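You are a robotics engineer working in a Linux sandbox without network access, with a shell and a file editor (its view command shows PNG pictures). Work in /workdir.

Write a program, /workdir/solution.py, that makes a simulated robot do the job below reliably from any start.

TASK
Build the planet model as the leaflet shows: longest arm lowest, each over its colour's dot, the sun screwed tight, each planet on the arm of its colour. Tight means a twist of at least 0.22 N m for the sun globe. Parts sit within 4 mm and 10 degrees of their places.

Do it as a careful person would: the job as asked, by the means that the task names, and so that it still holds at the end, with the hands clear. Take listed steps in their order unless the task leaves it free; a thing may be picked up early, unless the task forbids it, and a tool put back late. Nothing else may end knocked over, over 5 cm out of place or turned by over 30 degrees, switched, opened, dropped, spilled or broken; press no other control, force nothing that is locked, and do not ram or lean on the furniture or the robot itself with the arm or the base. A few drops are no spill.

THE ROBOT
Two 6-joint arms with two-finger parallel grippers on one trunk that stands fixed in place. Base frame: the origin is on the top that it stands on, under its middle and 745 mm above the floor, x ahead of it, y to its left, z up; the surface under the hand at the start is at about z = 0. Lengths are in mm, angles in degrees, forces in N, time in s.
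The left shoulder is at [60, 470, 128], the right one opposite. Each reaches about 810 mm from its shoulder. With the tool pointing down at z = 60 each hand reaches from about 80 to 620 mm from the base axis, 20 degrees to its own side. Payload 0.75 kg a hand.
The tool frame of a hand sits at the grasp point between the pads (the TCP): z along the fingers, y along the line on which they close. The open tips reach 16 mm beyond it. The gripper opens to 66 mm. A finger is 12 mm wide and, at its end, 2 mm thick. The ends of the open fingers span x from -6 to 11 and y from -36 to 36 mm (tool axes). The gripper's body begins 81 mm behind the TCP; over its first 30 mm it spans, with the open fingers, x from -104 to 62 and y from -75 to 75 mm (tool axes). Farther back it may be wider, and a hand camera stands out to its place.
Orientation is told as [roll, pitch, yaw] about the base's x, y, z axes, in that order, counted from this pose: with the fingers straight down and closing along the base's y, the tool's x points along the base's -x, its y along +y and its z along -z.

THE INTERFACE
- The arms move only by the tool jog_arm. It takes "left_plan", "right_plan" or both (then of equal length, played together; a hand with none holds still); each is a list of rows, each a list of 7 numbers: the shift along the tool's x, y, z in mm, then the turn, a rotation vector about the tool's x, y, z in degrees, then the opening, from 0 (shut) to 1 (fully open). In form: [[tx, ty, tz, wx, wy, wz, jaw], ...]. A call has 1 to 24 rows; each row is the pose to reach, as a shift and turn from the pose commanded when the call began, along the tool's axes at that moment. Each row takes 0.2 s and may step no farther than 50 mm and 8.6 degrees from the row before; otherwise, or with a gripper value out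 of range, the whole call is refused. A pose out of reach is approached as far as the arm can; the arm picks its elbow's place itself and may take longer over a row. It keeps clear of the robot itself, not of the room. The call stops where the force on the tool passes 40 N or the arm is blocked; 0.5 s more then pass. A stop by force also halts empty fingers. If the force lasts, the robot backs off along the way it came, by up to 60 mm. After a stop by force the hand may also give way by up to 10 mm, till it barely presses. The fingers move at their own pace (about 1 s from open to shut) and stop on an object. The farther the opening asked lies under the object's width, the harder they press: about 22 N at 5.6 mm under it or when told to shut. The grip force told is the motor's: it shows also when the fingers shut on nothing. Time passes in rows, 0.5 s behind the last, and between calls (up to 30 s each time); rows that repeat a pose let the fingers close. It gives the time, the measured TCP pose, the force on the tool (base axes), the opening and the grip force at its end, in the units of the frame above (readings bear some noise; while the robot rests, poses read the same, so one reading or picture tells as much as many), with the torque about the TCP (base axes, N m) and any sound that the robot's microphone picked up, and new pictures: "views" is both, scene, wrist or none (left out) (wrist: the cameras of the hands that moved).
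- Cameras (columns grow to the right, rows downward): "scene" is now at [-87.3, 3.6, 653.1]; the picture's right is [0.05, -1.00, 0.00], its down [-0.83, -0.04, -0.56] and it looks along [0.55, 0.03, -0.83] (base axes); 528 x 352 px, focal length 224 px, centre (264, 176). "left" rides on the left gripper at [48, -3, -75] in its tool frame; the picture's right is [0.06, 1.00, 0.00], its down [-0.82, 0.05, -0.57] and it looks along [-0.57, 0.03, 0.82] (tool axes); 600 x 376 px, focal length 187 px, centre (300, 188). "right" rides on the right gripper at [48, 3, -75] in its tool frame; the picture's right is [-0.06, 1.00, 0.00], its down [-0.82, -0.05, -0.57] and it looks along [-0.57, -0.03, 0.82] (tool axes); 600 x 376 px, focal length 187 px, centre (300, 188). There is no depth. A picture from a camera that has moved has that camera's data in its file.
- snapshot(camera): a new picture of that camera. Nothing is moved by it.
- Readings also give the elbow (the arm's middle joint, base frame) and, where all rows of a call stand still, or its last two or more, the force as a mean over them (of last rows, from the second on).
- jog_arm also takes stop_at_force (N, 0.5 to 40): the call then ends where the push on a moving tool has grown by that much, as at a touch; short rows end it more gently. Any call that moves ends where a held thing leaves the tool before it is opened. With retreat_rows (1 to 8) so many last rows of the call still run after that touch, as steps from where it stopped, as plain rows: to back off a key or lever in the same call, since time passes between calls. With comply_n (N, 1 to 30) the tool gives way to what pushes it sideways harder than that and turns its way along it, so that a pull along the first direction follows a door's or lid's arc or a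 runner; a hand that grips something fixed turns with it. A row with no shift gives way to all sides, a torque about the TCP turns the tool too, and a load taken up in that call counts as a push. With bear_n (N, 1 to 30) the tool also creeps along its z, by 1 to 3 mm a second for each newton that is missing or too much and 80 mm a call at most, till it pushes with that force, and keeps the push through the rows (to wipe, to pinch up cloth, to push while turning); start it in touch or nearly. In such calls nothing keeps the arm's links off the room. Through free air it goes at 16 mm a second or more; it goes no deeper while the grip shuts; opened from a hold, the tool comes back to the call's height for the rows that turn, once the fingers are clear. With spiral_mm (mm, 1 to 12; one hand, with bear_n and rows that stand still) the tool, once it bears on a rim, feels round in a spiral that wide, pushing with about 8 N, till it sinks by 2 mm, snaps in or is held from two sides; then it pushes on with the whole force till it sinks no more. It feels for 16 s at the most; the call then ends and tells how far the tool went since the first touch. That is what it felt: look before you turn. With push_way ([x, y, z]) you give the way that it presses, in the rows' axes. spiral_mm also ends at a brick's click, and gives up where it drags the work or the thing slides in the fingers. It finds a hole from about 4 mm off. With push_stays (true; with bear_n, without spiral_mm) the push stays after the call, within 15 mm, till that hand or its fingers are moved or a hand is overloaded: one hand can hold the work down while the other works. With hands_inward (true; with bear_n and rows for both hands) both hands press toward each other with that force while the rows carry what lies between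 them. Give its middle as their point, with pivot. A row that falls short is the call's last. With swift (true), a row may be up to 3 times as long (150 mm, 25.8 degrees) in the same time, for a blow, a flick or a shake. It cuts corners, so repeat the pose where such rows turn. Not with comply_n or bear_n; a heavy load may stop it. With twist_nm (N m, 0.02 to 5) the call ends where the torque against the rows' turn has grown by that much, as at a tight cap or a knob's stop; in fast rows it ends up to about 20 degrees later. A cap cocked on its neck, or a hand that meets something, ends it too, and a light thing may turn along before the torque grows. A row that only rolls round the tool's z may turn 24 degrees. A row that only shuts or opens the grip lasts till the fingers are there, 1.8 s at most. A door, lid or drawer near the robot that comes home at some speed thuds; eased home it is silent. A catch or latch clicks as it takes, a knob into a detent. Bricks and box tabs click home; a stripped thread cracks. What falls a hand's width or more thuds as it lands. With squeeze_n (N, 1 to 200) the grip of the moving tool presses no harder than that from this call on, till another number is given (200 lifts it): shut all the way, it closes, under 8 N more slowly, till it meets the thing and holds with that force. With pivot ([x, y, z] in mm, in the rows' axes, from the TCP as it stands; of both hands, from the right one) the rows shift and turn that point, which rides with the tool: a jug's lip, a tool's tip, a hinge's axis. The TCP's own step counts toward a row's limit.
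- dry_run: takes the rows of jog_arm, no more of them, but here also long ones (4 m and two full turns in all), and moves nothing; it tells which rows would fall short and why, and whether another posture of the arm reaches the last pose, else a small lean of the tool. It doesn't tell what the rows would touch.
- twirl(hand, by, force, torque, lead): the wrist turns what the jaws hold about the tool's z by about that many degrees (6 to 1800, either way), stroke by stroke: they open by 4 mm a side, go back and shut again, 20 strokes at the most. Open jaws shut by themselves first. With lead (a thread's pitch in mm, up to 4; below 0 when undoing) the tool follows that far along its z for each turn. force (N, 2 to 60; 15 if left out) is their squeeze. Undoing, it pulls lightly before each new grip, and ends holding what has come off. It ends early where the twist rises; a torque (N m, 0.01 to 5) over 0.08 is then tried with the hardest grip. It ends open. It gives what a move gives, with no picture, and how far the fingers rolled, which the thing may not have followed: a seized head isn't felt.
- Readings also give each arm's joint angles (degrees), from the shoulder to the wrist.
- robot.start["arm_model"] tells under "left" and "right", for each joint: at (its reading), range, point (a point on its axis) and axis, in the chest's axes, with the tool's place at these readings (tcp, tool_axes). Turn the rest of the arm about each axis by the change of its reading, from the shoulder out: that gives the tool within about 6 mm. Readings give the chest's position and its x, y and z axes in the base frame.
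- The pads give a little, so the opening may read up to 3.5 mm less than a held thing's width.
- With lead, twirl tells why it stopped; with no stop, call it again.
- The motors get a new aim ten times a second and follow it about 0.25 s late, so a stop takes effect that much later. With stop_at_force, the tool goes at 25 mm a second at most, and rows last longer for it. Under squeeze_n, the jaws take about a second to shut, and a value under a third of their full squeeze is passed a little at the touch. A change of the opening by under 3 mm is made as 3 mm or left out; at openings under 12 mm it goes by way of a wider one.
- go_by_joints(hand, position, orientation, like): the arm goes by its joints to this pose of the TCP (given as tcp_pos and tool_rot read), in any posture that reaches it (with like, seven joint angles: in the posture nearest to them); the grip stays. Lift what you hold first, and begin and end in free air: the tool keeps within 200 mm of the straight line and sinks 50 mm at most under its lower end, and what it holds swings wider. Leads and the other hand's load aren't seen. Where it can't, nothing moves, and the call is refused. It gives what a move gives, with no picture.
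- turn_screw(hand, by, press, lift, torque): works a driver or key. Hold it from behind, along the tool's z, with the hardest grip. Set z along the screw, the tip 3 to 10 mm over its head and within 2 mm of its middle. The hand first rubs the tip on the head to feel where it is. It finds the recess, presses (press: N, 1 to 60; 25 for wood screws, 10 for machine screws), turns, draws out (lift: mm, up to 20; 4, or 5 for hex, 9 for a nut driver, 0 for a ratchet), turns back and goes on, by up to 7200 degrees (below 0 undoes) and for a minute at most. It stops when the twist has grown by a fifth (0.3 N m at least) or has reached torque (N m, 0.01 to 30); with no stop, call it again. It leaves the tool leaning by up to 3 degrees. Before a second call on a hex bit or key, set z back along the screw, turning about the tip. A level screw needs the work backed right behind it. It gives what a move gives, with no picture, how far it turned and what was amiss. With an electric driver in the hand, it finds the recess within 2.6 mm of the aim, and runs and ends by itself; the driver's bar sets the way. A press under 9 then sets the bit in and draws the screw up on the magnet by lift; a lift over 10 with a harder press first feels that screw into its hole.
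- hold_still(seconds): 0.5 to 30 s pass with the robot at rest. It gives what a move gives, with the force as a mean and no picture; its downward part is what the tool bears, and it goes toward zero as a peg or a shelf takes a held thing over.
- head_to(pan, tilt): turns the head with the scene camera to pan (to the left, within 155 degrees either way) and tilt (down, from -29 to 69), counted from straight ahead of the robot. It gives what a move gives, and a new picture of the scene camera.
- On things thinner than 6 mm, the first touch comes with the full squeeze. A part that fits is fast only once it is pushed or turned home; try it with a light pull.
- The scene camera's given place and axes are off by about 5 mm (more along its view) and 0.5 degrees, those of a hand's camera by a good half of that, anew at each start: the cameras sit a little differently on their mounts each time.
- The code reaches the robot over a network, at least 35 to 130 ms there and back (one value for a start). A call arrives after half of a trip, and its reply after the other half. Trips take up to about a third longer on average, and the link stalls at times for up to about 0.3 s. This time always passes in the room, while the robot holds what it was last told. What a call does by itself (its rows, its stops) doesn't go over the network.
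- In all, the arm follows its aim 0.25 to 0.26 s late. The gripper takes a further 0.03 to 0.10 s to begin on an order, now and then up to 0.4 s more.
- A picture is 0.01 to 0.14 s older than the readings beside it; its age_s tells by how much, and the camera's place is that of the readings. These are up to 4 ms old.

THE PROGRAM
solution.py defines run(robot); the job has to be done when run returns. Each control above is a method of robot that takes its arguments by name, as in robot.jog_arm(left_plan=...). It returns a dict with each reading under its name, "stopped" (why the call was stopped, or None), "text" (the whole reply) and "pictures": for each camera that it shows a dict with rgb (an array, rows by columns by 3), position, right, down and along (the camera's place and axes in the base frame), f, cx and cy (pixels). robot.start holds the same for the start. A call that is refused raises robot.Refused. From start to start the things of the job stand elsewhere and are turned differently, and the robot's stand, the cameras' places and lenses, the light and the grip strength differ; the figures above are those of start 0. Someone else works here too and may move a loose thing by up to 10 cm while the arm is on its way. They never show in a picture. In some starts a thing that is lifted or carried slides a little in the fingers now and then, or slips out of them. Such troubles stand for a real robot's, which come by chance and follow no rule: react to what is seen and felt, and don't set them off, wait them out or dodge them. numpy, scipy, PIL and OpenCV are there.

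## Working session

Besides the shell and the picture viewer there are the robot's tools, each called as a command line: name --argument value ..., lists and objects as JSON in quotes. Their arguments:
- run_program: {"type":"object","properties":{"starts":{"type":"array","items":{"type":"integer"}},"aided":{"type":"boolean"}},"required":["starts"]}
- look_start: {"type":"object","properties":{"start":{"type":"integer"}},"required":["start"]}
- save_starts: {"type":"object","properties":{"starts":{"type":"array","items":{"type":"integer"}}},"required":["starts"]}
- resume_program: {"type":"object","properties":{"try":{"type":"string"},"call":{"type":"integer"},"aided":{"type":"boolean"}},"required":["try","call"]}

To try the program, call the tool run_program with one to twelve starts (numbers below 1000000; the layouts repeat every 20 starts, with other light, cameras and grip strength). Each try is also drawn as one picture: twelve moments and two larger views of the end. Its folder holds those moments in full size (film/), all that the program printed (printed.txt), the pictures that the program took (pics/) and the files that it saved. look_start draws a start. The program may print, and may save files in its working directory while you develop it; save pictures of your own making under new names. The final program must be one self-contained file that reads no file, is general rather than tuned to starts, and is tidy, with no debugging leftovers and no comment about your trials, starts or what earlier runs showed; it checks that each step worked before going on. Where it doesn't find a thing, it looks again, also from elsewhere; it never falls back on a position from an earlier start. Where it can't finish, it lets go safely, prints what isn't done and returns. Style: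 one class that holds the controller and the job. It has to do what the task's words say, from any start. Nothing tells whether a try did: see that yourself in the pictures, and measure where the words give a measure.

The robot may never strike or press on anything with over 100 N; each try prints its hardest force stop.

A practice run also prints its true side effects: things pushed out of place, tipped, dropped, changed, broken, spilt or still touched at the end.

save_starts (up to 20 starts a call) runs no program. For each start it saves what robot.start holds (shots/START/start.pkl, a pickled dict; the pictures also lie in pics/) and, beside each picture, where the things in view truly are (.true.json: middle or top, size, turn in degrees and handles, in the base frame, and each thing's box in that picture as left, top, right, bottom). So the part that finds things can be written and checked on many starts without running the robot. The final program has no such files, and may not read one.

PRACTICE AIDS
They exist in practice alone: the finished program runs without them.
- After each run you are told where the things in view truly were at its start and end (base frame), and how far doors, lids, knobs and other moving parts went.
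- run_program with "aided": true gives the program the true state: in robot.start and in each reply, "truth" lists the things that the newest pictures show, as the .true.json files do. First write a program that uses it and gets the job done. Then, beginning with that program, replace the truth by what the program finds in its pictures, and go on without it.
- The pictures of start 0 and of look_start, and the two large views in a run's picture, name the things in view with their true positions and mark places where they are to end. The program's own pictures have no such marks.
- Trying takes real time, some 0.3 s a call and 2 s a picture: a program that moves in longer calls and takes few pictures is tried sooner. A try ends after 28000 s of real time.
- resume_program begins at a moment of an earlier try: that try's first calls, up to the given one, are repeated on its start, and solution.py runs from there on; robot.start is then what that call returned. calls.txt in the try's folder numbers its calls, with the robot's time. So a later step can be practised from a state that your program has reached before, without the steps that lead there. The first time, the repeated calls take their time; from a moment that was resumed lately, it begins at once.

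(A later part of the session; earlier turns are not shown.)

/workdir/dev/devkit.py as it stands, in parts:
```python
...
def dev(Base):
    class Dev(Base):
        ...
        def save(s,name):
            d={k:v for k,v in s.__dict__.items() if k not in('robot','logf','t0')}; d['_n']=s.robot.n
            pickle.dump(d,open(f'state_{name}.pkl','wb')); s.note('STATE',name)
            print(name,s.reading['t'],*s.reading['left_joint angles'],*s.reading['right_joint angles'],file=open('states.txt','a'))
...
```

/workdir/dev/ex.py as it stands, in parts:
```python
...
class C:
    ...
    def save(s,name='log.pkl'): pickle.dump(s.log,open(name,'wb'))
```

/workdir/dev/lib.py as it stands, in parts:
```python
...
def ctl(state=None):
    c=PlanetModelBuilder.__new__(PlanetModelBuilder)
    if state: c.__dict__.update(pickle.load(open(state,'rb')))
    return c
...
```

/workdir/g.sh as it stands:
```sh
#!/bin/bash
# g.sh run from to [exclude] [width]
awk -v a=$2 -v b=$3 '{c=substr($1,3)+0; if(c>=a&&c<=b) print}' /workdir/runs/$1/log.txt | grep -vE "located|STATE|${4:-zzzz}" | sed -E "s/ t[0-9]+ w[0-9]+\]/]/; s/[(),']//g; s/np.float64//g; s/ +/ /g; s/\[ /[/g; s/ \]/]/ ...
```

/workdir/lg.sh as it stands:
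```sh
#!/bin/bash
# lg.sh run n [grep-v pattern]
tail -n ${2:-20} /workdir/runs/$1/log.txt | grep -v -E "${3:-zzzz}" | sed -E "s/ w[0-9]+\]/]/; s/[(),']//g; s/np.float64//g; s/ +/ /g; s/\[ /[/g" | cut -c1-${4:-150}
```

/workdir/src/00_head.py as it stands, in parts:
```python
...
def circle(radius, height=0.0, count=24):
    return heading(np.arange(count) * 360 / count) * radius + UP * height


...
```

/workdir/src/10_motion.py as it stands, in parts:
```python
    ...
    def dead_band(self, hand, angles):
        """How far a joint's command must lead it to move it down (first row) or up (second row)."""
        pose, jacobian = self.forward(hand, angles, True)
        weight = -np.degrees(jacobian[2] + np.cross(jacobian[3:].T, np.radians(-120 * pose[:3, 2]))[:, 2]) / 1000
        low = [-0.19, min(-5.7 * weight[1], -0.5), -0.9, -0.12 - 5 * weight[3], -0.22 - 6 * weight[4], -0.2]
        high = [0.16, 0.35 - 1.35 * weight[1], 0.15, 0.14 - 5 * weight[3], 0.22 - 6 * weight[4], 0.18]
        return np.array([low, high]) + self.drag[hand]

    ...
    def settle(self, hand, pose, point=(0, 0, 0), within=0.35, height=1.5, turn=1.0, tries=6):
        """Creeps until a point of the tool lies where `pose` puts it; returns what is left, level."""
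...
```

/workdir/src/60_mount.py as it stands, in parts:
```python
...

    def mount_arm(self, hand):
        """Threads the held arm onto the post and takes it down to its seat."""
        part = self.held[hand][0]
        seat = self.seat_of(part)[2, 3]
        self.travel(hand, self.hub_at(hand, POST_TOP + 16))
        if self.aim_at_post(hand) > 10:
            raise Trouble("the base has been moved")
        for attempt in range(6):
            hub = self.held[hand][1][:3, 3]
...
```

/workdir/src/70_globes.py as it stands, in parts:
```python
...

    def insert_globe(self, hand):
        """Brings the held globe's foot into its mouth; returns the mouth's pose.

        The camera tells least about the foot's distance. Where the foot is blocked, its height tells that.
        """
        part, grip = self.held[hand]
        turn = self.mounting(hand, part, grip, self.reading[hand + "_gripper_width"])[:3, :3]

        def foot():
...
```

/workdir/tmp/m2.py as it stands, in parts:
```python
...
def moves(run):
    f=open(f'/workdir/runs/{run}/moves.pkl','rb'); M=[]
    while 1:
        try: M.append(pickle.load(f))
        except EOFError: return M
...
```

```bash
cd /workdir && python3 - <<'E'
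s=open('dev/devkit.py').read()
s=s.replace("d['_n']=s.robot.n\n","d['_n']=s.robot.n; d['trouble']=d['trouble'] and str(d['trouble'])\n")
open('dev/devkit.py','w').write(s)
E
ls runs/031_start18; tail -5 runs/031_start18/calls.txt | cut -c1-200; tail -3 runs/031_start18/texts.txt | cut -c1-300; cat runs/031_start18/printed.txt | tail -5; ./lg.sh 031_start18 16 peg
```

```text
calls.txt
film
film.png
log.txt
moves.pkl
pics
printed.txt
solution.py
texts.txt
v
33 104.7 s jog_arm
34 108.0 s jog_arm
35 112.6 s jog_arm
36 115.2 s jog_arm
37 126.8 s jog_arm
34 jog_arm right joints allow a turn about the tool's z of: [220.0, -120.0]
35 jog_arm right joints allow a turn about the tool's z of: [270.0, -70.0]
36 jog_arm right joints allow a turn about the tool's z of: [250.0, -90.0]
[c36 v29 t115] located globe grey 0.76 0.78 [489.71 -157.8 29.06] 0.0
[c36 v29 t115] located globe white 0.9 0.76 [277.36 -265.03 31.18] 0.0
[c36 v29 t115] located globe blue 0.79 0.63 [514.22 -223.54 11.5 ] 68.35
[c36 v29 t115] located globe red 0.92 0.51 [173.91 -323.94 18.98] 52.67
[c36 v29 t115] located globe orange 0.87 0.85 [414.36 -211.63 41.34] 0.0
[c36 v29 t115] located globe yellow 0.94 0.76 [340.64 -264.63 39.13] 0.0
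[c36 v29 t115] located globe teal 0.95 0.84 [299.65 -197.38 33.79] 0.0
[c36 v29 t115] located globe purple 0.93 0.92 [441.36 -264.85 35.93] 0.0
```

```bash
cd /workdir && ./lg.sh 031_start0 8; tail -2 runs/031_start0/texts.txt | cut -c1-400; echo; ./lg.sh 031_start2 10;  tail -2 runs/031_start2/texts.txt | cut -c1-400; cat dev/lib.py tmp/v2.py tmp/v1.py tmp/m2.py
```

```text
[c88 v39 t234] held arm purple [-0.62 0.07 22.02] [-0. -0. -1.] -150.57 0.57 23.6 0
[c88 v39 t234] aim [0.67 0.29 96.94] [-1.15 0.15 -0.07]
[c90 v39 t241] down [0.02 0.28 0.32] [1.1 -5.7 3.2]
[c91 v39 t242] down [0.11 0.55 0.02] [2.9 -2.2 4.7]
[c95 v40 t247] mounted arm purple [-0.06 0.14 0.68] [-0.13 -0.26 -0.74] 0.58
[c95 v40 t247] STATE 95
[c137 v40 t260] TROUBLE the left hand was stopped: out of reach
[c137 v40 t260] END PicklingError"Cant pickle <class Trouble>: attribute lookup Trouble on builtins failed"
136 jog_arm left hand out of reach, approached as far as the arm can: row 14 (row 14: the arm would meet the robot's body; short by 3.0 mm and 0.0 degrees) / left joints allow a turn about the tool's z of: [0.0, -90.0]
137 go_by_joints 

[c50 v31 t168] base lifted 1.6 [294.25 -78.46 18.42]
[c52 v31 t175] base carried [257.64 -21.47 16.13]
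[c57 v32 t188] base 0.95 [258.33 -18.06 -0.7 ] 144.48 0.02
[c57 v32 t188] STATE 57
[c61 v34 t202] located arm purple 0.93 0.81 [191.41 251.65 7.32] 0.76
[c64 v35 t209] pick arm purple [191.41 251.65 7.32] [191.13 251.5 7.4 ] [191.29 251.53 7.12] 0.91 0.54
[c71 v35 t220] at grip [-0.59 0.06 0.47]
[c72 v35 t221] gripped arm purple 23.5 24.2 22.9
[c75 v35 t226] TROUBLE the left hand was stopped: stopped in row 3 left hand: the held thing left the tool; the commanded pose is now the measured one
[c75 v35 t226] END PicklingError"Cant pickle <class Trouble>: attribute lookup Trouble on builtins failed"
74 jog_arm left joints allow a turn about the tool's z of: [250.0, -90.0] / stopped in row 3 (left hand): the held thing left the tool; the commanded pose is now the measured one
75 go_by_joints 
import sys,pickle,glob,json
sys.path.insert(0,'/workdir/dev')
import devkit,cv2,numpy as np
ns,_=devkit.load(); globals().update(ns)
def loadv(run,n):
    v=pickle.load(open(f'/workdir/runs/{run}/v/{n:03d}.pkl','rb')); v['image']=v['image'].astype(np.float32); return v
def ctl(state=None):
    c=PlanetModelBuilder.__new__(PlanetModelBuilder)
    if state: c.__dict__.update(pickle.load(open(state,'rb')))
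    return c
def show(v,pts=None,box=None,sc=6,gam=.7,rot180=True,pad=15,cols=None):
    """zoomed crop with pixel points drawn"""
    im=v['image']; H,W=im.shape[:2]
    if box is None:
        P=np.vstack(pts); P=P[np.isfinite(P).all(1)]; box=[max(0,int(P[:,0].min())-pad),max(0,int(P[:,1].min())-pad),min(W,int(P[:,0].max())+pad),min(H,int(P[:,1].max())+pad)]
    c=(255*(np.clip(im[box[1]:box[3],box[0]:box[2],::-1],0,255)/255)**gam).astype('u1')
    c=cv2.resize(c,None,fx=sc,fy=sc,interpolation=cv2.INTER_CUBIC)
    cols=cols or [(0,255,0),(0,0,255),(255,0,255),(255,255,0),(0,255,255)]
    for i,P in enumerate(pts or []):
        for p in np.reshape(P,(-1,2)):
            if np.isfinite(p).all() and abs(p).max()<5000: cv2.circle(c,tuple(np.round(((p-box[:2]+.5)*sc-.5)*16).astype(int).tolist()),16,cols[i%len(cols)],-1,cv2.LINE_AA,4)
    return np.ascontiguousarray(c[::-1,::-1]) if rot180 and v['camera']!='scene' else c
def tile(ims,out,cols=3,maxw=1800):
    H=max(i.shape[0] for i in ims);W=max(i.shape[1] for i in ims)
    ims=[cv2.copyMakeBorder(i,0,H-i.shape[0],0,W-i.shape[1],0) for i in ims]
    while len(ims)%cols: ims.append(np.zeros_like(ims[0]))
    m=np.vstack([np.hstack(ims[i:i+cols]) for i in range(0,len(ims),cols)])
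    if m.shape[1]>maxw: m=cv2.resize(m,None,fx=maxw/m.shape[1],fy=maxw/m.shape[1],interpolation=cv2.INTER_AREA)
    cv2.imwrite(out,m)
import sys; sys.path.insert(0,'/workdir/dev')
from lib import *
# v2.py run:view[:x0,y0,x1,y1[:scale]] ...
ims=[]
for a in sys.argv[1:]:
    w=a.split(':'); v=loadv(w[0],int(w[1])); box=list(map(int,w[2].split(','))) if len(w)>2 and w[2] else [0,0,*v['image'].shape[1::-1]]
    ims.append(show(v,[],box=box,sc=float(w[3]) if len(w)>3 else 600/(box[2]-box[0])))
tile(ims,'/workdir/tmp/m1.png',min(3,len(ims)))
import sys; sys.path.insert(0,'/workdir/tmp')
from p1 import *
run,state=sys.argv[1:3]; c=ctl(f'/workdir/runs/{run}/state_{state}.pkl'); c.note=print; ims=[]
for n in map(int,sys.argv[3:]):
    v=loadv(run,n); h=v['camera']; c.reading[h+'_gripper_width']=v['width']; c.see_held(h,v); part,g=c.held[h]
    pts=draw(c,v,part,v['tool']@g)
    x,y=c.project(v,apply(v["tool"]@g,[0,0,5])).astype(int); ims.append(show(v,[pts],box=[x-40,y-40,x+40,y+45],sc=7))
tile(ims,'/workdir/tmp/m1.png',len(ims))
for n in map(int,sys.argv[3:]):
    v=loadv(run,n); c.note=lambda *a:0; c.see_held(h,v); P=v['tool']@c.held[h][1]
    for m,p,nn in c.outline(v,solids_of(part),P):
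        off,sure,sh=c.find_edges(v,m,c.project(v,apply(P,p)),nn,1.5); k=sure>.4
        if k.sum(): print(n,m,k.sum(),np.mean(off[k]).round(2),np.std(off[k]).round(2))
import sys; sys.path.insert(0,'/workdir/dev')
from lib import *
def moves(run):
    f=open(f'/workdir/runs/{run}/moves.pkl','rb'); M=[]
    while 1:
        try: M.append(pickle.load(f))
        except EOFError: return M
if __name__=='__main__':
  run=sys.argv[1]; c=ctl(sorted(glob.glob(f'/workdir/runs/{run}/state_*.pkl'))[0]); first=1
  for m in moves(run):
    if int(sys.argv[2])<=m['n']<=int(sys.argv[3]):
        h=m['hand']; P=c.forward(h,m['q0']); Q=c.forward(h,m['q1'])
        if first: print(m['q0'].round(0),Q[:3,3].round(0)); first=0
        f=lambda v:' '.join(f'{x:.2f}' for x in v).replace('-0.00','0').replace('0.00','0')
        print(m['n'],m['by'][:4],'dc',f(m['cmds'][-1]-m['c0']),'| dq',f(m['q1']-m['q0']),'| lead',f(m['cmds'][-1]-m['q1']),'| dx',f(Q[:3,3]-P[:3,3]))
```

```bash
cd /workdir && dmesg 2>/dev/null | tail -5; cat /sys/fs/cgroup/memory.events 2>/dev/null; cat /sys/fs/cgroup/memory.peak /sys/fs/cgroup/memory.max 2>/dev/null; free -m; cat tmp/t1.py; sed -n 96,137p runs/031_start0/texts.txt | cut -c1-150 | awk 'NR<4||NR>36'
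```

```text
               total        used        free      shared  buff/cache   available
Mem:            3984         354        2919          13         939        3629
Swap:              0           0           0
import sys; sys.path.insert(0,'/workdir/tmp')
from p1 import *
import os
# offline planning check
def setup(s):
    st=pickle.load(open(f'/workdir/shots/{s}/start.pkl','rb'))
    class R:
        start=st
        def dry_run(**k): return {'text':'ok'}
    c=PlanetModelBuilder(R); f=f'/workdir/data/loose{s}.pkl'
    if not os.path.exists(f):
        c0,D=load(s); c.white,c.base=c0.white,c0.base
        for p in PARTS:
            P=c.locate(p,D['left' if p[0]=='arm' else 'right']['survey'])
            if P is None: print('none',p)
            else: c.loose[p]=P
        c.board=c.find_board(D['right']['survey'])
        pickle.dump((c.base,c.loose,c.board),open(f,'wb'))
    c.base,c.loose,c.board=pickle.load(open(f,'rb')); c.base=c.good_stands()[0]
    return c
if __name__=='__main__':
  for s in map(int,sys.argv[1:]):
    c=setup(s); o=[f"board {c.board[:2,3].round()} {azimuth(c.board[:3,0]):.0f} base {c.base[:2,3]} {azimuth(c.base[:3,0]):.0f} {c.overreach(c.base).max():.0f}"]
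    for p in PARTS:
        if p not in c.loose: continue
        h='left' if p[0]=='arm' else 'right'; t0=time.time(); k=''
        pl=c.plan_pick(h,p,True)
        if pl is None: k='*'; pl=c.plan_pick(h,p,False)
        if k or tilt(c.loose[p])>5: o.append(f"{p[1][:3]}{k} "+(f'FAIL n{len(list(c.picks(h,p,False)))} {c.loose[p][:3,3].round()} {c.loose[p][:3,2]}' if pl is None else f"{azimuth(-pl[0][:3,0]):.0f}/{np.degrees(np.arcsin(-pl[0][2,0])):.0f}")+(f" t{tilt(c.loose[p]):.0f}" if tilt(c.loose[p])>5 else '')+(f" {time.time()-t0:.0f}s" if time.time()-t0>2 else ''))
        c.mounted[p]=c.seat_of(p)
        del c.loose[p]
    print(s,' | '.join(o))
96 jog_arm left joints allow a turn about the tool's z of: [60.0, -280.0]
97 dry_run left hand would fall short: row 6, 7, 8, 9 (row 6: joint 6 at its end (1 is at the shoulder); short by 40.0 mm and 128.0 degrees; no clear 
98 dry_run left hand would fall short: row 6, 7, 8, 9 (row 6: joint 6 at its end (1 is at the shoulder); short by 37.0 mm and 124.0 degrees; another p
132 dry_run left hand would fall short: row 5, 6, 7, 8, 9 (row 5: joint 6 at its end (1 is at the shoulder); short by 29.0 mm and 113.0 degrees; anoth
133 dry_run left hand would fall short: row 5, 6, 7, 8, 9 (row 5: joint 6 at its end (1 is at the shoulder); short by 25.0 mm and 108.0 degrees; anoth
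134 dry_run every row is in reach
135 jog_arm left joints allow a turn about the tool's z of: [90.0, -250.0]
136 jog_arm left hand out of reach, approached as far as the arm can: row 14 (row 14: the arm would meet the robot's body; short by 3.0 mm and 0.0 deg
137 go_by_joints 
```

```bash
cd /workdir && sed -n 97,134p runs/031_start0/texts.txt | sed -E 's/short by [0-9. ]+mm and [0-9. ]+degrees//g; s/left hand would fall short//' | cut -c1-170 | awk 'NR%4==1'; cat > tmp/a1.py <<'E'
import sys; sys.path.insert(0,'/workdir/tmp')
from m2 import *
c=ctl('/workdir/runs/031_start0/state_95.pkl')
for m in moves('031_start0'):
    if m['n']>=96:
        print(m['n'],m['q0'].round(), m['q1'].round(), len(m['cmds']))
print(c.loose[('arm','teal')][:3,3])
E
python3 tmp/a1.py; tail -4 runs/031_start0/calls.txt
```

```text
97 dry_run : row 6, 7, 8, 9 (row 6: joint 6 at its end (1 is at the shoulder); ; no clear posture reaches the last pose from here; it does with the tool turned by [-10.0,
101 dry_run : row 6, 7, 8, 9 (row 6: joint 6 at its end (1 is at the shoulder); ; another posture of the arm reaches the last pose)
105 dry_run : row 6, 7, 8, 9 (row 6: joint 6 at its end (1 is at the shoulder); ; another posture of the arm reaches the last pose)
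109 dry_run : row 6, 7, 8, 9 (row 6: joint 6 at its end (1 is at the shoulder); ; another posture of the arm reaches the last pose)
113 dry_run : row 6, 7, 8, 9 (row 6: joint 6 at its end (1 is at the shoulder); ; another posture of the arm reaches the last pose)
117 dry_run : row 6, 7, 8, 9 (row 6: joint 6 at its end (1 is at the shoulder); ; another posture of the arm reaches the last pose)
121 dry_run : row 5, 6, 7, 8, 9 (row 5: joint 6 at its end (1 is at the shoulder); ; another posture of the arm reaches the last pose)
125 dry_run : row 5, 6, 7, 8, 9 (row 5: joint 6 at its end (1 is at the shoulder); ; another posture of the arm reaches the last pose)
129 dry_run : row 5, 6, 7, 8, 9 (row 5: joint 6 at its end (1 is at the shoulder); ; another posture of the arm reaches the last pose)
133 dry_run : row 5, 6, 7, 8, 9 (row 5: joint 6 at its end (1 is at the shoulder); ; another posture of the arm reaches the last pose)
96 [  68.   35.   65.   -2.   80. -114.] [  68.   35.   65.   -2.   80. -114.] 2
[222.62 469.33   8.17]
134 251.5 s dry_run
135 255.4 s jog_arm
136 258.8 s jog_arm
137 259.6 s go_by_joints
```

View /workdir/runs/031_start0/film.png

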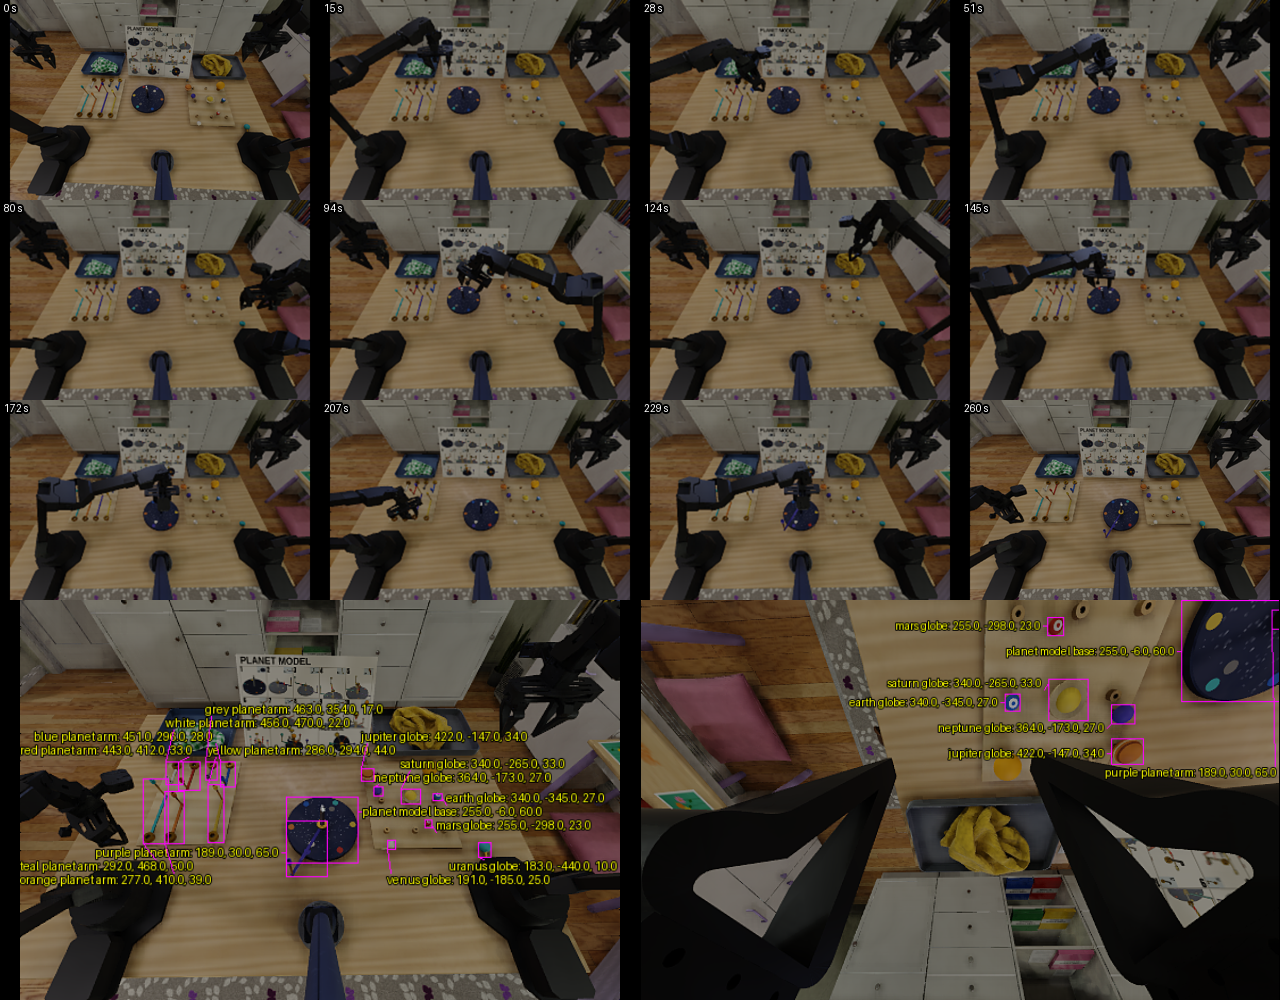

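```bash
cd /workdir && echo 4; ./lg.sh 031_start4 16 'located|base'; echo 5; ./lg.sh 031_start5 6; echo 6; ./lg.sh 031_start6 7; echo 10; ./lg.sh 031_start10 7; echo 13; ./lg.sh 031_start13 14; echo 19;  grep -E "sun" runs/031_start19/log.txt | cut -c1-150
```

```text
4
[c359 v82 t634] pick arm white [477.5 446.06 8.26] [477.69 446.09 8.05] [477.69 446.06 8.08] 0.9 1.01
[c368 v82 t648] at grip [-0.17 -0.8 0.05]
[c369 v82 t650] gripped arm white 23.4 24.2 26.7
[c372 v83 t654] held arm white [-0.5 0.01 18.94] [-0.01 -0. -1. ] -149.94 0.91 23.4 0
[c372 v83 t654] STATE 372
[c375 v84 t661] held arm white [-0.4 0.02 18.9 ] [-0.01 -0. -1. ] -150.22 0.73 23.4 0
[c375 v84 t661] aim [0.62 0.36 138.56] [0.05 0.61 0.51]
[c379 v85 t668] held arm white [-0.42 0.11 18.83] [-0.01 -0. -1. ] -150.13 0.68 23.4 0
[c379 v85 t668] aim [-0.09 2.68 114.23] [0.13 -0.24 -0.46]
[c385 v85 t674] settled 1.67 [1.42 -0.87 109.31]
[c387 v86 t677] held arm white [-2.44 -0.39 17.64] [0.44 0.03 -0.9 ] -142.95 0.75 23.4 0
[c387 v86 t677] TROUBLE the white arm has moved in the fingers
[c387 v86 t677] END PicklingError"Cant pickle <class Trouble>: attribute lookup Trouble on builtins failed"
5
[c282 v61 t492] at grip [-0.18 0.37 -0.28]
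[c283 v61 t494] gripped arm orange 23.5 24.2 23.4
[c286 v62 t498] held arm orange [0.24 -0.06 19.31] [-0.17 0.01 -0.99] 30.11 0.6 23.5 0
[c286 v62 t498] STATE 286
[c289 v63 t507] base 0.87 [259.22 11.52 -0.76] 142.79 0.13
[c289 v63 t507] END IndexErrorlist index out of range
6
[c326 v73 t582] mounted arm red [-0.16 0.31 0.66] [-0.04 0.28 -0.15] 0.62
[c326 v73 t582] STATE 326
[c330 v75 t596] located arm blue 0.94 0.74 [420.7 242.52 0.56] 2.13
[c332 v76 t600] pick arm blue [420.7 242.52 0.56] [420.68 242.49 0.56] [420.74 242.54 0.61] 0.83 0.37
[c336 v76 t607] at grip [0.52 0.73 5.84]
[c336 v76 t607] TROUBLE the fingers cant get down to the blue arm
[c336 v76 t607] END PicklingError"Cant pickle <class Trouble>: attribute lookup Trouble on builtins failed"
10
[c113 v43 t306] pick arm teal [157.72 391.25 13.66] [157.58 390.68 13.7 ] [157.68 390.96 13.63] 0.66 88.06
[c119 v43 t316] at grip [-0.42 -0.39 0.54]
[c120 v43 t317] gripped arm teal 10.9 11.5 26.2
[c123 v44 t321] held arm teal [76.99 -139.93 31.01] [-0.97 -0. -0.24] 90.16 0.72 10.5 0
[c123 v44 t321] STATE 123
[c125 v44 t328] TROUBLE the left hand was stopped: stopped in row 11 left hand: the held thing left the tool; the commanded pose is now the measured o
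[c125 v44 t328] END PicklingError"Cant pickle <class Trouble>: attribute lookup Trouble on builtins failed"
13
[c424 v97 t716] peg sun [0. 0. 1.] 0.0 20.17
[c424 v97 t716] located globe sun 0.88 0.94 [430.35 -342.06 44.17] 0.0
[c426 v98 t720] pick globe sun [430.35 -342.06 44.17] [430.57 -342.39 43.76] [430.54 -342.32 43.83] 0.78 0.0
[c433 v98 t729] at grip [0.79 -0.52 0.28]
[c434 v98 t730] gripped globe sun 46.0 48.0 32.9
[c437 v99 t734] foot False 0.52
[c437 v99 t734] held globe sun [1.21 -0.05 8.19] [-0.48 -0.01 -0.88] -164.2 0.5 46.0 0
[c437 v99 t734] STATE 437
[c439 v100 t739] foot False 0.53
[c439 v100 t739] held globe sun [1.14 -0.07 8.15] [-0.48 -0.01 -0.88] -163.48 0.68 46.0 0
[c439 v100 t739] socket 0.23 [-2.49 0.16 -0.05]
[c439 v100 t739] base 0.85 [266.26 11.78 -0.24] 145.99 0.15
[c439 v100 t739] TROUBLE the base has been moved
[c439 v100 t739] END PicklingError"Cant pickle <class Trouble>: attribute lookup Trouble on builtins failed"
19
[c36 v29 t118 w203] peg sun [ 0.33 -0.91 -0.25] 3.55 6.74
[c36 v29 t118 w203] located ('globe', 'sun') 0.85 0.72 [ 422.02 -157.31   30.55] 92.66
[c398 v99 t700 w1514] peg sun [ 0.25 -0.93 -0.27] 6.98 7.08
[c398 v99 t700 w1514] located ('globe', 'sun') 0.8 0.66 [ 421.24 -157.63   31.16] 91.39
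[c400 v100 t706 w1525] pick ('globe', 'sun') [ 421.24 -157.63   31.16] [ 421.42 -157.58   30.49] [ 421.42 -157.66   30.68] 0.78 91.39
[c407 v100 t716 w1541] gripped ('globe', 'sun') 45.9 48.0 33.0
[c410 v101 t720 w1550] held ('globe', 'sun') [ 1.48 -0.03  6.32] [ 1.    0.02 -0.04] -88.15 0.79 45.9 0
[c416 v101 t737 w1583] put down ('globe', 'sun') [ 289.05 -519.54   22.46] 67.39
[c441 v115 t803 w1693] TROUBLE the sun is nowhere to be seen
```

```bash
cd /workdir && python3 tmp/m2.py 031_start4 376 387; grep -h settled runs/031*/log.txt | awk '{print $6}' | sort -n | tr '\n' ' '; echo; grep -h " try " runs/031*/log.txt | awk '{print $7}' | sort -n | tr '\n' ' '; ./g.sh 031_start4 373 390 'held|aim'
```

```text
[  68.   31.   58.    5.   89. -113.] [241.  -7. 142.]
376 glid dc -0.45 2.27 2.46 0.45 -2.32 -0.78 | dq -0.48 0.33 2.65 0.58 -2.46 -0.73 | lead 0.06 -0.07 -0.63 -0.11 0.43 -0.10 | dx 1.90 1.40 -16.60
377 sett dc 0.41 -2.89 0 0 -0.72 -0.12 | dq 0.21 -0.25 -0.02 -0.02 -0.36 -0.38 | lead 0.25 -2.70 -0.60 -0.09 0.07 0.15 | dx -1.20 -1.80 2.40
378 sink dc -0.01 3.73 0 0 0.01 0 | dq 0.19 1.22 -0.08 -0.05 -0.30 0.10 | lead 0.06 -0.20 -0.52 -0.04 0.38 0.05 | dx -0.80 -2.00 -10.50
380 sett dc 0 -3.06 2.36 -0.69 -1.80 0.70 | dq -0.03 -0.31 1.61 -0.39 -1.19 0.47 | lead 0.09 -2.96 0.24 -0.34 -0.22 0.28 | dx 0.80 2.50 -5.80
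381 sett dc 0 0.16 -0.17 0.04 0.08 -0.06 | dq 0.02 -0.09 0.19 -0.22 -0.10 0.12 | lead 0.07 -2.71 -0.13 -0.08 -0.03 0.10 | dx 0.40 0.60 -0.30
382 sett dc 0 -0.21 0 0.38 -0.20 -0.25 | dq 0.02 -0.04 -0.03 0.04 -0.03 0.02 | lead 0.05 -2.88 -0.10 0.26 -0.21 -0.16 | dx -0.20 -0.30 0.50
383 sett dc 0 0.08 0 -0.09 -0.01 -0.01 | dq 0.06 -0.03 0.01 0 0.01 0.06 | lead 0 -2.78 -0.11 0.17 -0.24 -0.23 | dx -0.50 -0.10 0.20
384 sett dc 0 0 0 -0.47 -0.05 0.02 | dq -0.03 -0.05 0.02 -0.15 -0.36 -0.03 | lead 0.03 -2.73 -0.12 -0.15 0.08 -0.19 | dx 1.20 -0.80 0.30
385 sett dc 0 0 0 0.47 0.55 -0.05 | dq 0.03 -0.02 0.04 0.08 0.58 -0.17 | lead 0 -2.71 -0.16 0.25 0.06 -0.07 | dx -1.30 1.80 0
386 sink dc 0 3.87 0 -0.07 0 0.01 | dq -0.01 0.68 0.22 0.07 -0.55 0.01 | lead 0.01 0.47 -0.38 0.11 0.61 -0.08 | dx 0.30 -1.00 -7.20
0.02 0.05 0.11 0.12 0.12 0.14 0.15 0.19 0.21 0.21 0.21 0.21 0.21 0.22 0.22 0.24 0.25 0.25 0.26 0.26 0.27 0.27 0.27 0.28 0.3 0.3 0.3 0.31 0.33 0.33 0.34 0.34 0.35 0.36 0.39 0.43 0.44 0.44 0.48 0.48 0.54 0.64 0.66 0.74 0.75 0.76 0.79 0.8 0.83 0.85 0.88 0.99 1.05 1.1 1.21 1.38 1.54 1.62 1.63 1.67 
0.05 0.05 0.07 0.1 0.11 0.12 0.19 0.2 0.2 0.2 0.22 0.23 0.24 0.24 0.24 0.24 0.25 0.25 0.27 0.3 0.31 0.31 0.31 0.34 0.34 0.35 0.37 0.39 0.43 0.46 0.47 0.48 0.49 0.51 0.6 0.84 0.92 1.22 3.53 [c375 v84] base 0.71 [260.49 -11.22 0.7] 148.36 0.15
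[c379 v85] base 0.68 [260.67 -11.04 0.35] 148.35 0.17
[c385 v85] settled 1.67 [1.42 -0.87 109.31]
[c387 v86] base 0.7 [260.52 -10.78 0.79] 148.29 0.17
[c387 v86] TROUBLE the white arm has moved in the fingers
[c387 v86] END PicklingError"Cant pickle <class Trouble>: attribute lookup Trouble on builtins failed"
```

```bash
cd /workdir && for s in 0 1 4 5 6 10 12 13 15 19; do echo -n "$s: "; awk '/held \(.arm/{c=$7} /settled/{printf "%s %s, ", substr(c,2,3), $6}' runs/031_start$s/log.txt; echo; done; cat tmp/b2.py; python3 - <<'E'
import sys; sys.path.insert(0,'/workdir/tmp')
from m2 import *
for s in (1,4,12,13,15,19):
    fs=sorted(glob.glob(f'/workdir/runs/031_start{s}/state_*.pkl'),key=lambda f:int(f.split('_')[-1][:-4])); c=ctl(fs[-1]); print(s,c.drag['left'][0],c.drag['left'][1])
E
```

```text
0: pur 0.21, 
1: pur 0.12, tea 0.76, yel 0.22, ora 0.25, red 0.21, blu 0.44, whi 0.22, gre 0.43, 
4: pur 0.64, tea 0.26, yel 0.34, ora 0.24, red 0.35, blu 0.26, whi 1.67, 
5: pur 0.88, tea 0.14, yel 1.62, yel 1.1, 
6: pur 0.27, tea 1.21, yel 0.79, yel 0.28, ora 0.48, red 0.48, 
10: pur 1.63, 
12: pur 0.11, tea 0.25, yel 0.19, ora 0.85, red 0.66, blu 0.99, whi 0.31, gre 0.75, 
13: pur 0.8, tea 1.05, yel 0.54, ora 0.21, red 0.74, blu 0.34, whi 1.54, gre 0.15, 
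15: pur 0.27, tea 0.02, yel 0.21, ora 0.3, red 0.36, blu 1.38, whi 0.39, gre 0.3, 
19: pur 0.83, tea 0.33, tea 0.27, yel 0.12, ora 0.05, red 0.3, blu 0.21, whi 0.44, gre 0.33, 
import sys; sys.path.insert(0,'/workdir/tmp')
from m2 import *
for run in sys.argv[1:]:
    c=ctl(sorted(glob.glob(f'/workdir/runs/{run}/state_*.pkl'))[0]); rows=[]
    for m in moves(run):
        if m['by'] not in('settle','travel','glide'): continue
        h=m['hand']; pose,J=c.forward(h,m['q1'],True)
        w=-np.degrees(J[2]+np.cross(J[3:].T,np.radians(-120*pose[:3,2]))[:,2])/1000
        last=m['cmds'][-1]-(m['q0'] if len(m['cmds'])<4 else m['cmds'][-4])
        d=m['q1']-m['q0'] if m['by']=='settle' else last
        rows.append(np.r_[w,d,m['cmds'][-1]-m['q1'],m['by']=='settle',h=='right',m['cmds'][-1]-m['c0']])
    R=np.array(rows)
    for hand in (0,1):
      for j in range(6):
        k=(R[:,18]==1)&(R[:,19]==hand)&(abs(R[:,6+j])>0.08)&(R[:,20+j]*R[:,6+j]>0.005)
        if k.sum()<12: continue
        A=np.c_[np.ones(k.sum()),np.sign(R[k,6+j]),R[k,j]-(R[k,j].mean() if j in(1,2) else 0)]; x=np.linalg.lstsq(np.vstack([A,[0,0,.003]]),np.r_[R[k,12+j],0],rcond=None)[0]
        print(run,hand,j,k.sum(),'mid,half,slope',x,'res',np.std(A@x-R[k,12+j]).round(2),'w',np.percentile(R[k,j],[5,50,95]).round(3).tolist())Traceback (most recent call last):
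  File "<stdin>", line 4, in <module>
  File "/workdir/dev/lib.py", line 9, in ctl
    if state: c.__dict__.update(pickle.load(open(state,'rb')))
                                ~~~~~~~~~~~^^^^^^^^^^^^^^^^^^
EOFError: Ran out of input
```

```bash
cd /workdir && find runs -name 'state_*.pkl' -size 0 -delete; cat > tmp/b3.py <<'E'
import sys; sys.path.insert(0,'/workdir/tmp')
from m2 import *
rows=[]
for run in sorted(glob.glob('/workdir/runs/031*')):
    fs=glob.glob(run+'/state_*.pkl')
    if not fs: continue
    c=ctl(sorted(fs,key=lambda f:int(f.split('_')[-1][:-4]))[0]); c.drag={h:np.zeros((2,6)) for h in SHOULDER}; s=int(run.split('start')[-1])
    for m in moves(run.split('/')[-1]):
        if m['by']!='settle' or m['up'] not in('mount_arm','insert_globe'): continue
        h=m['hand']; lo,hi=c.dead_band(h,m['q1'])
        rows.append(np.r_[m['cmds'][-1]-m['q0']-(lo+hi)/2,m['q1']-m['q0'],m['cmds'][-1]-m['c0'],(hi-lo)/2,m['q0'],h=='right',s,m['n']])
R=np.array(rows); np.save('tmp/settle.npy',R); print(len(R))
im=np.full((800,1500,3),255,'u1')
for k,j in enumerate([0,2,3,4,5]):
  ox,oy=250+500*(k%3),200+400*(k//3); sc=180 if j!=2 else 120
  cv2.line(im,(ox-240,oy),(ox+240,oy),(200,200,200)); cv2.line(im,(ox,oy-190),(ox,oy+190),(200,200,200)); cv2.line(im,(ox-190,oy+190),(ox+190,oy-190),(200,200,200)); cv2.putText(im,str(j),(ox-230,oy-170),0,.7,(0,0,0))
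  for t in np.arange(-1,1.1,.2): cv2.line(im,(int(ox+t*sc),oy-3),(int(ox+t*sc),oy+3),(0,0,0))
  for r in R:
    if abs(r[j])*sc<245 and abs(r[6+j])*sc<195: cv2.circle(im,(int(ox+r[j]*sc),int(oy-r[6+j]*sc)),2,(0,0,255) if r[30] else (255,0,0) if abs(r[12+j])>.06 else (0,160,0),-1)
cv2.imwrite('tmp/m1.png',im)
E
python3 tmp/b3.py
```

```text
604
```

View /workdir/tmp/m1.png

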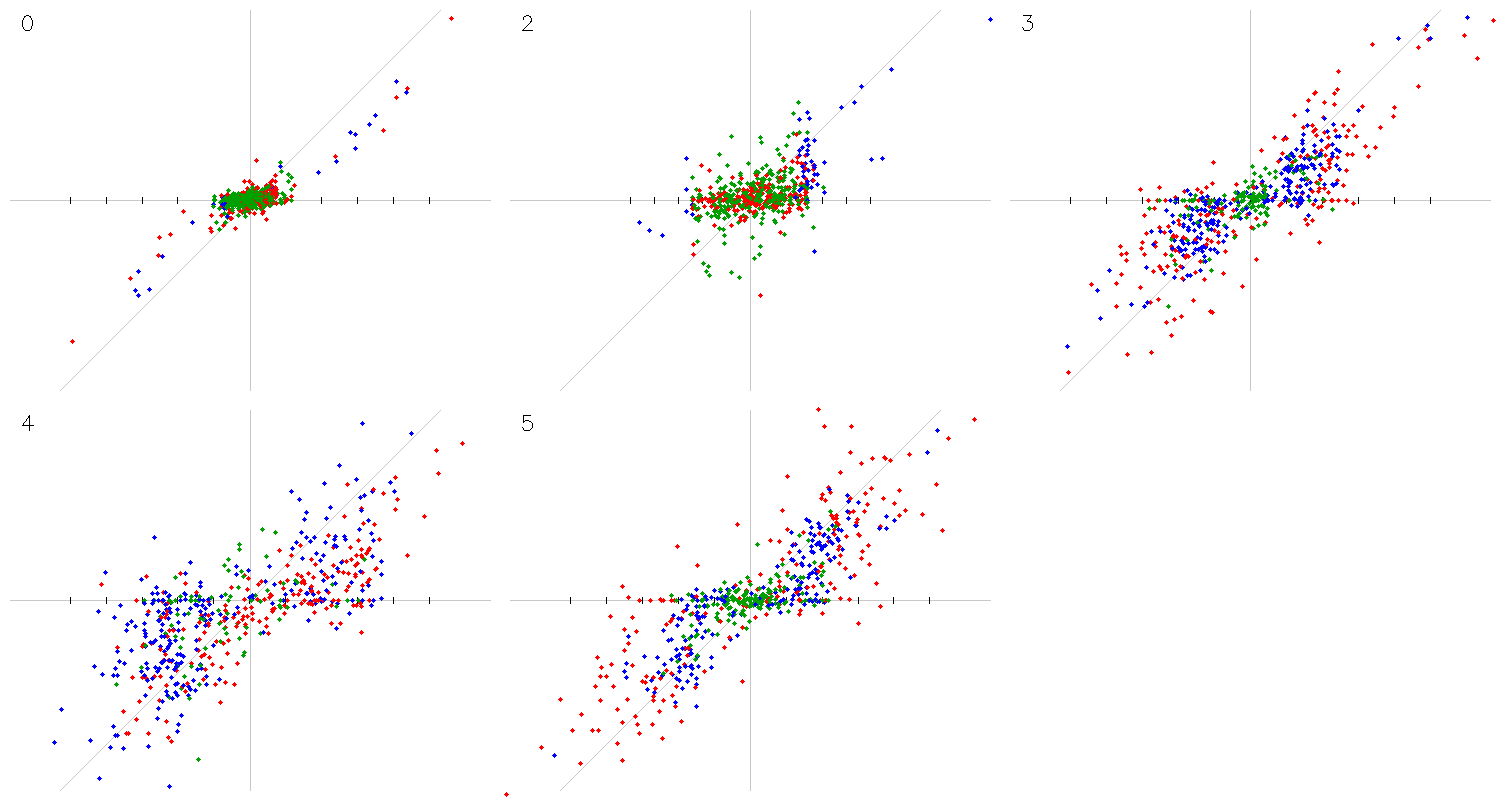

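View /workdir/runs/031_start19/film.png

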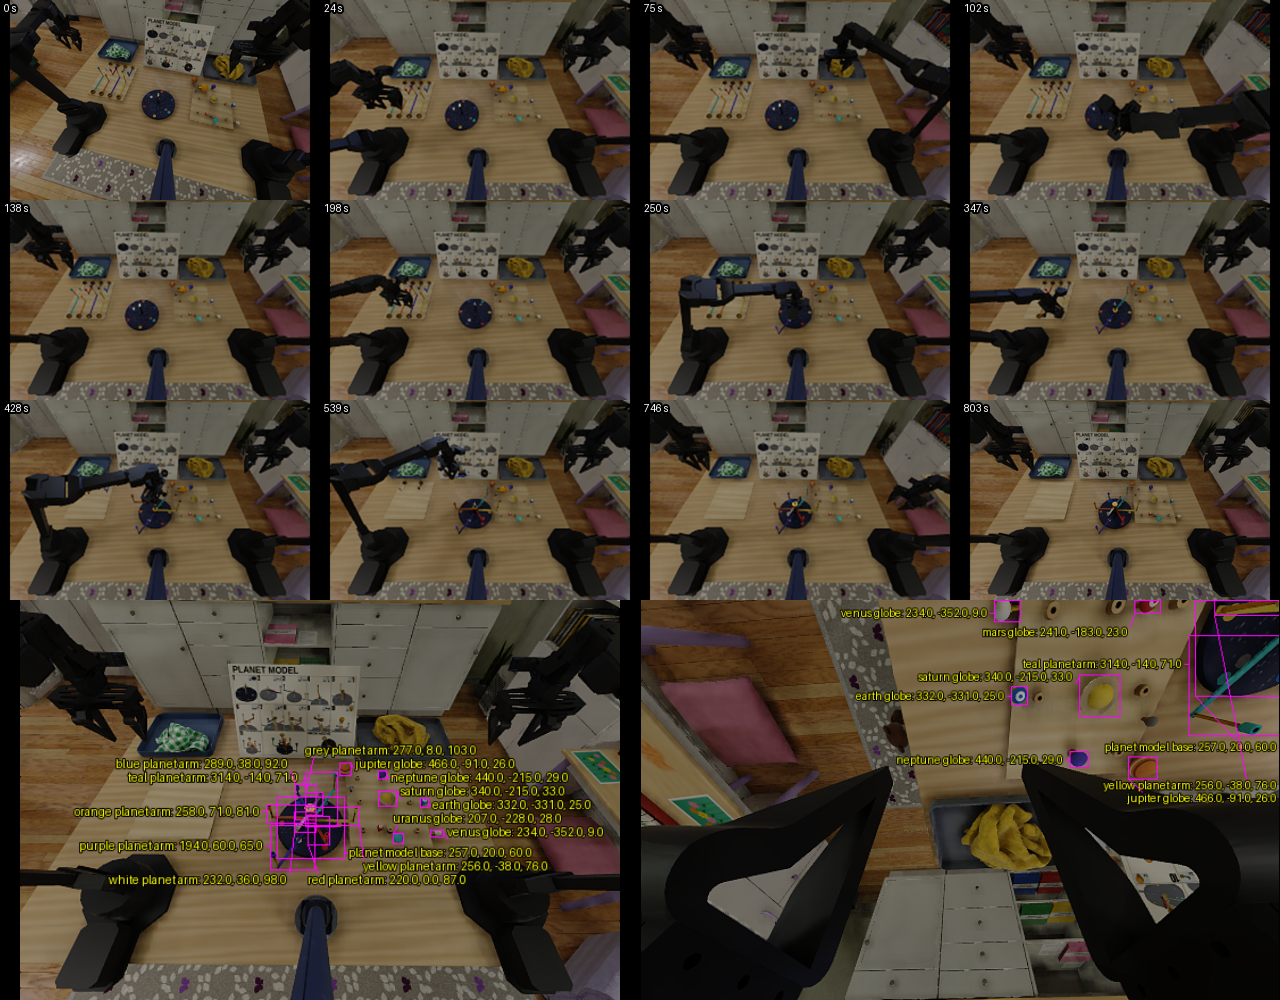

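```bash
cd /workdir && ./lg.sh 031_start1 11; ./lg.sh 031_start12 11; grep -E "globe', 'yellow" runs/031_start15/log.txt | tail -8| cut -c1-140; python3 tmp/v2.py 031_start10:42 031_start10:43 031_start10:44 031_start19:102 031_start19:103 031_start6:76
```

```text
[c742 v166 t1468] pick globe yellow [341.39 -319.5 40.44] [339.3 -321.18 42.06] [341.27 -319.69 40.22] 0.86 0.0
[c748 v166 t1478] at grip [0.43 -0.64 -0.24]
[c749 v166 t1480] gripped globe yellow 51.8 54.0 19.5
[c752 v167 t1484] foot True 0.3
[c752 v167 t1484] held globe yellow [2.35 0. 7.41] [-0.49 -0. -0.87] -146.54 0.56 51.8 1
[c752 v167 t1484] STATE 752
[c754 v168 t1488] base 0.82 [264.73 -22.31 0.13] 150.29 0.14
[c754 v168 t1488] foot True 0.3
[c754 v168 t1488] held globe yellow [2.35 0. 7.41] [-0.49 -0. -0.87] -146.54 0.65 51.8 2
[c754 v168 t1488] TROUBLE the yellow globe has moved in the fingers
[c754 v168 t1488] END PicklingError"Cant pickle <class Trouble>: attribute lookup Trouble on builtins failed"
[c883 v202 t1680] pick globe yellow [337.27 -315.17 39.74] [335.17 -316.35 40.71] [337.13 -315.3 39.2 ] 0.85 0.0
[c890 v202 t1691] at grip [0.84 0.32 -0.1 ]
[c891 v202 t1693] gripped globe yellow 52.1 54.0 22.2
[c894 v203 t1697] foot True 0.3
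[c894 v203 t1697] held globe yellow [2.79 0. 7.54] [-0.49 -0. -0.87] -146.63 0.69 52.1 1
[c894 v203 t1697] STATE 894
[c896 v204 t1701] base 0.88 [266.28 -7.88 -0.32] 146.88 0.04
[c896 v204 t1701] foot True 0.3
[c896 v204 t1701] held globe yellow [2.79 0. 7.54] [-0.49 -0. -0.87] -146.63 0.75 52.1 2
[c896 v204 t1701] TROUBLE the yellow globe has moved in the fingers
[c896 v204 t1701] END PicklingError"Cant pickle <class Trouble>: attribute lookup Trouble on builtins failed"
[c36 v29 t114 w201] located ('globe', 'yellow') 0.94 0.77 [ 341.14 -316.94   39.59] 0.0
[c657 v159 t1342 w3009] located ('globe', 'yellow') 0.97 0.79 [ 341.32 -317.56   41.29] 0.0
[c659 v160 t1347 w3015] pick ('globe', 'yellow') [ 341.32 -317.56   41.29] [ 338.95 -319.52   42.95] [ 341.2  -317.77   40.97] 0.83 0.0
[c665 v160 t1358 w3026] gripped ('globe', 'yellow') 52.0 54.0 33.0
[c668 v161 t1362 w3034] held ('globe', 'yellow') [ 1.48 -0.11  7.28] [-0.54  0.04 -0.84] -144.6 0.67 52.0 0
[c670 v162 t1366 w3041] held ('globe', 'yellow') [1.63 0.13 7.37] [-0.54  0.05 -0.84] -144.59 0.7 52.0 0
[c673 v163 t1371 w3049] held ('globe', 'yellow') [1.62 0.11 7.36] [-0.53  0.05 -0.85] -144.61 0.7 52.0 0
[c686 v165 t1388 w3081] mounted ('globe', 'yellow') [-0.65 -0.67  1.51] 0.84
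```

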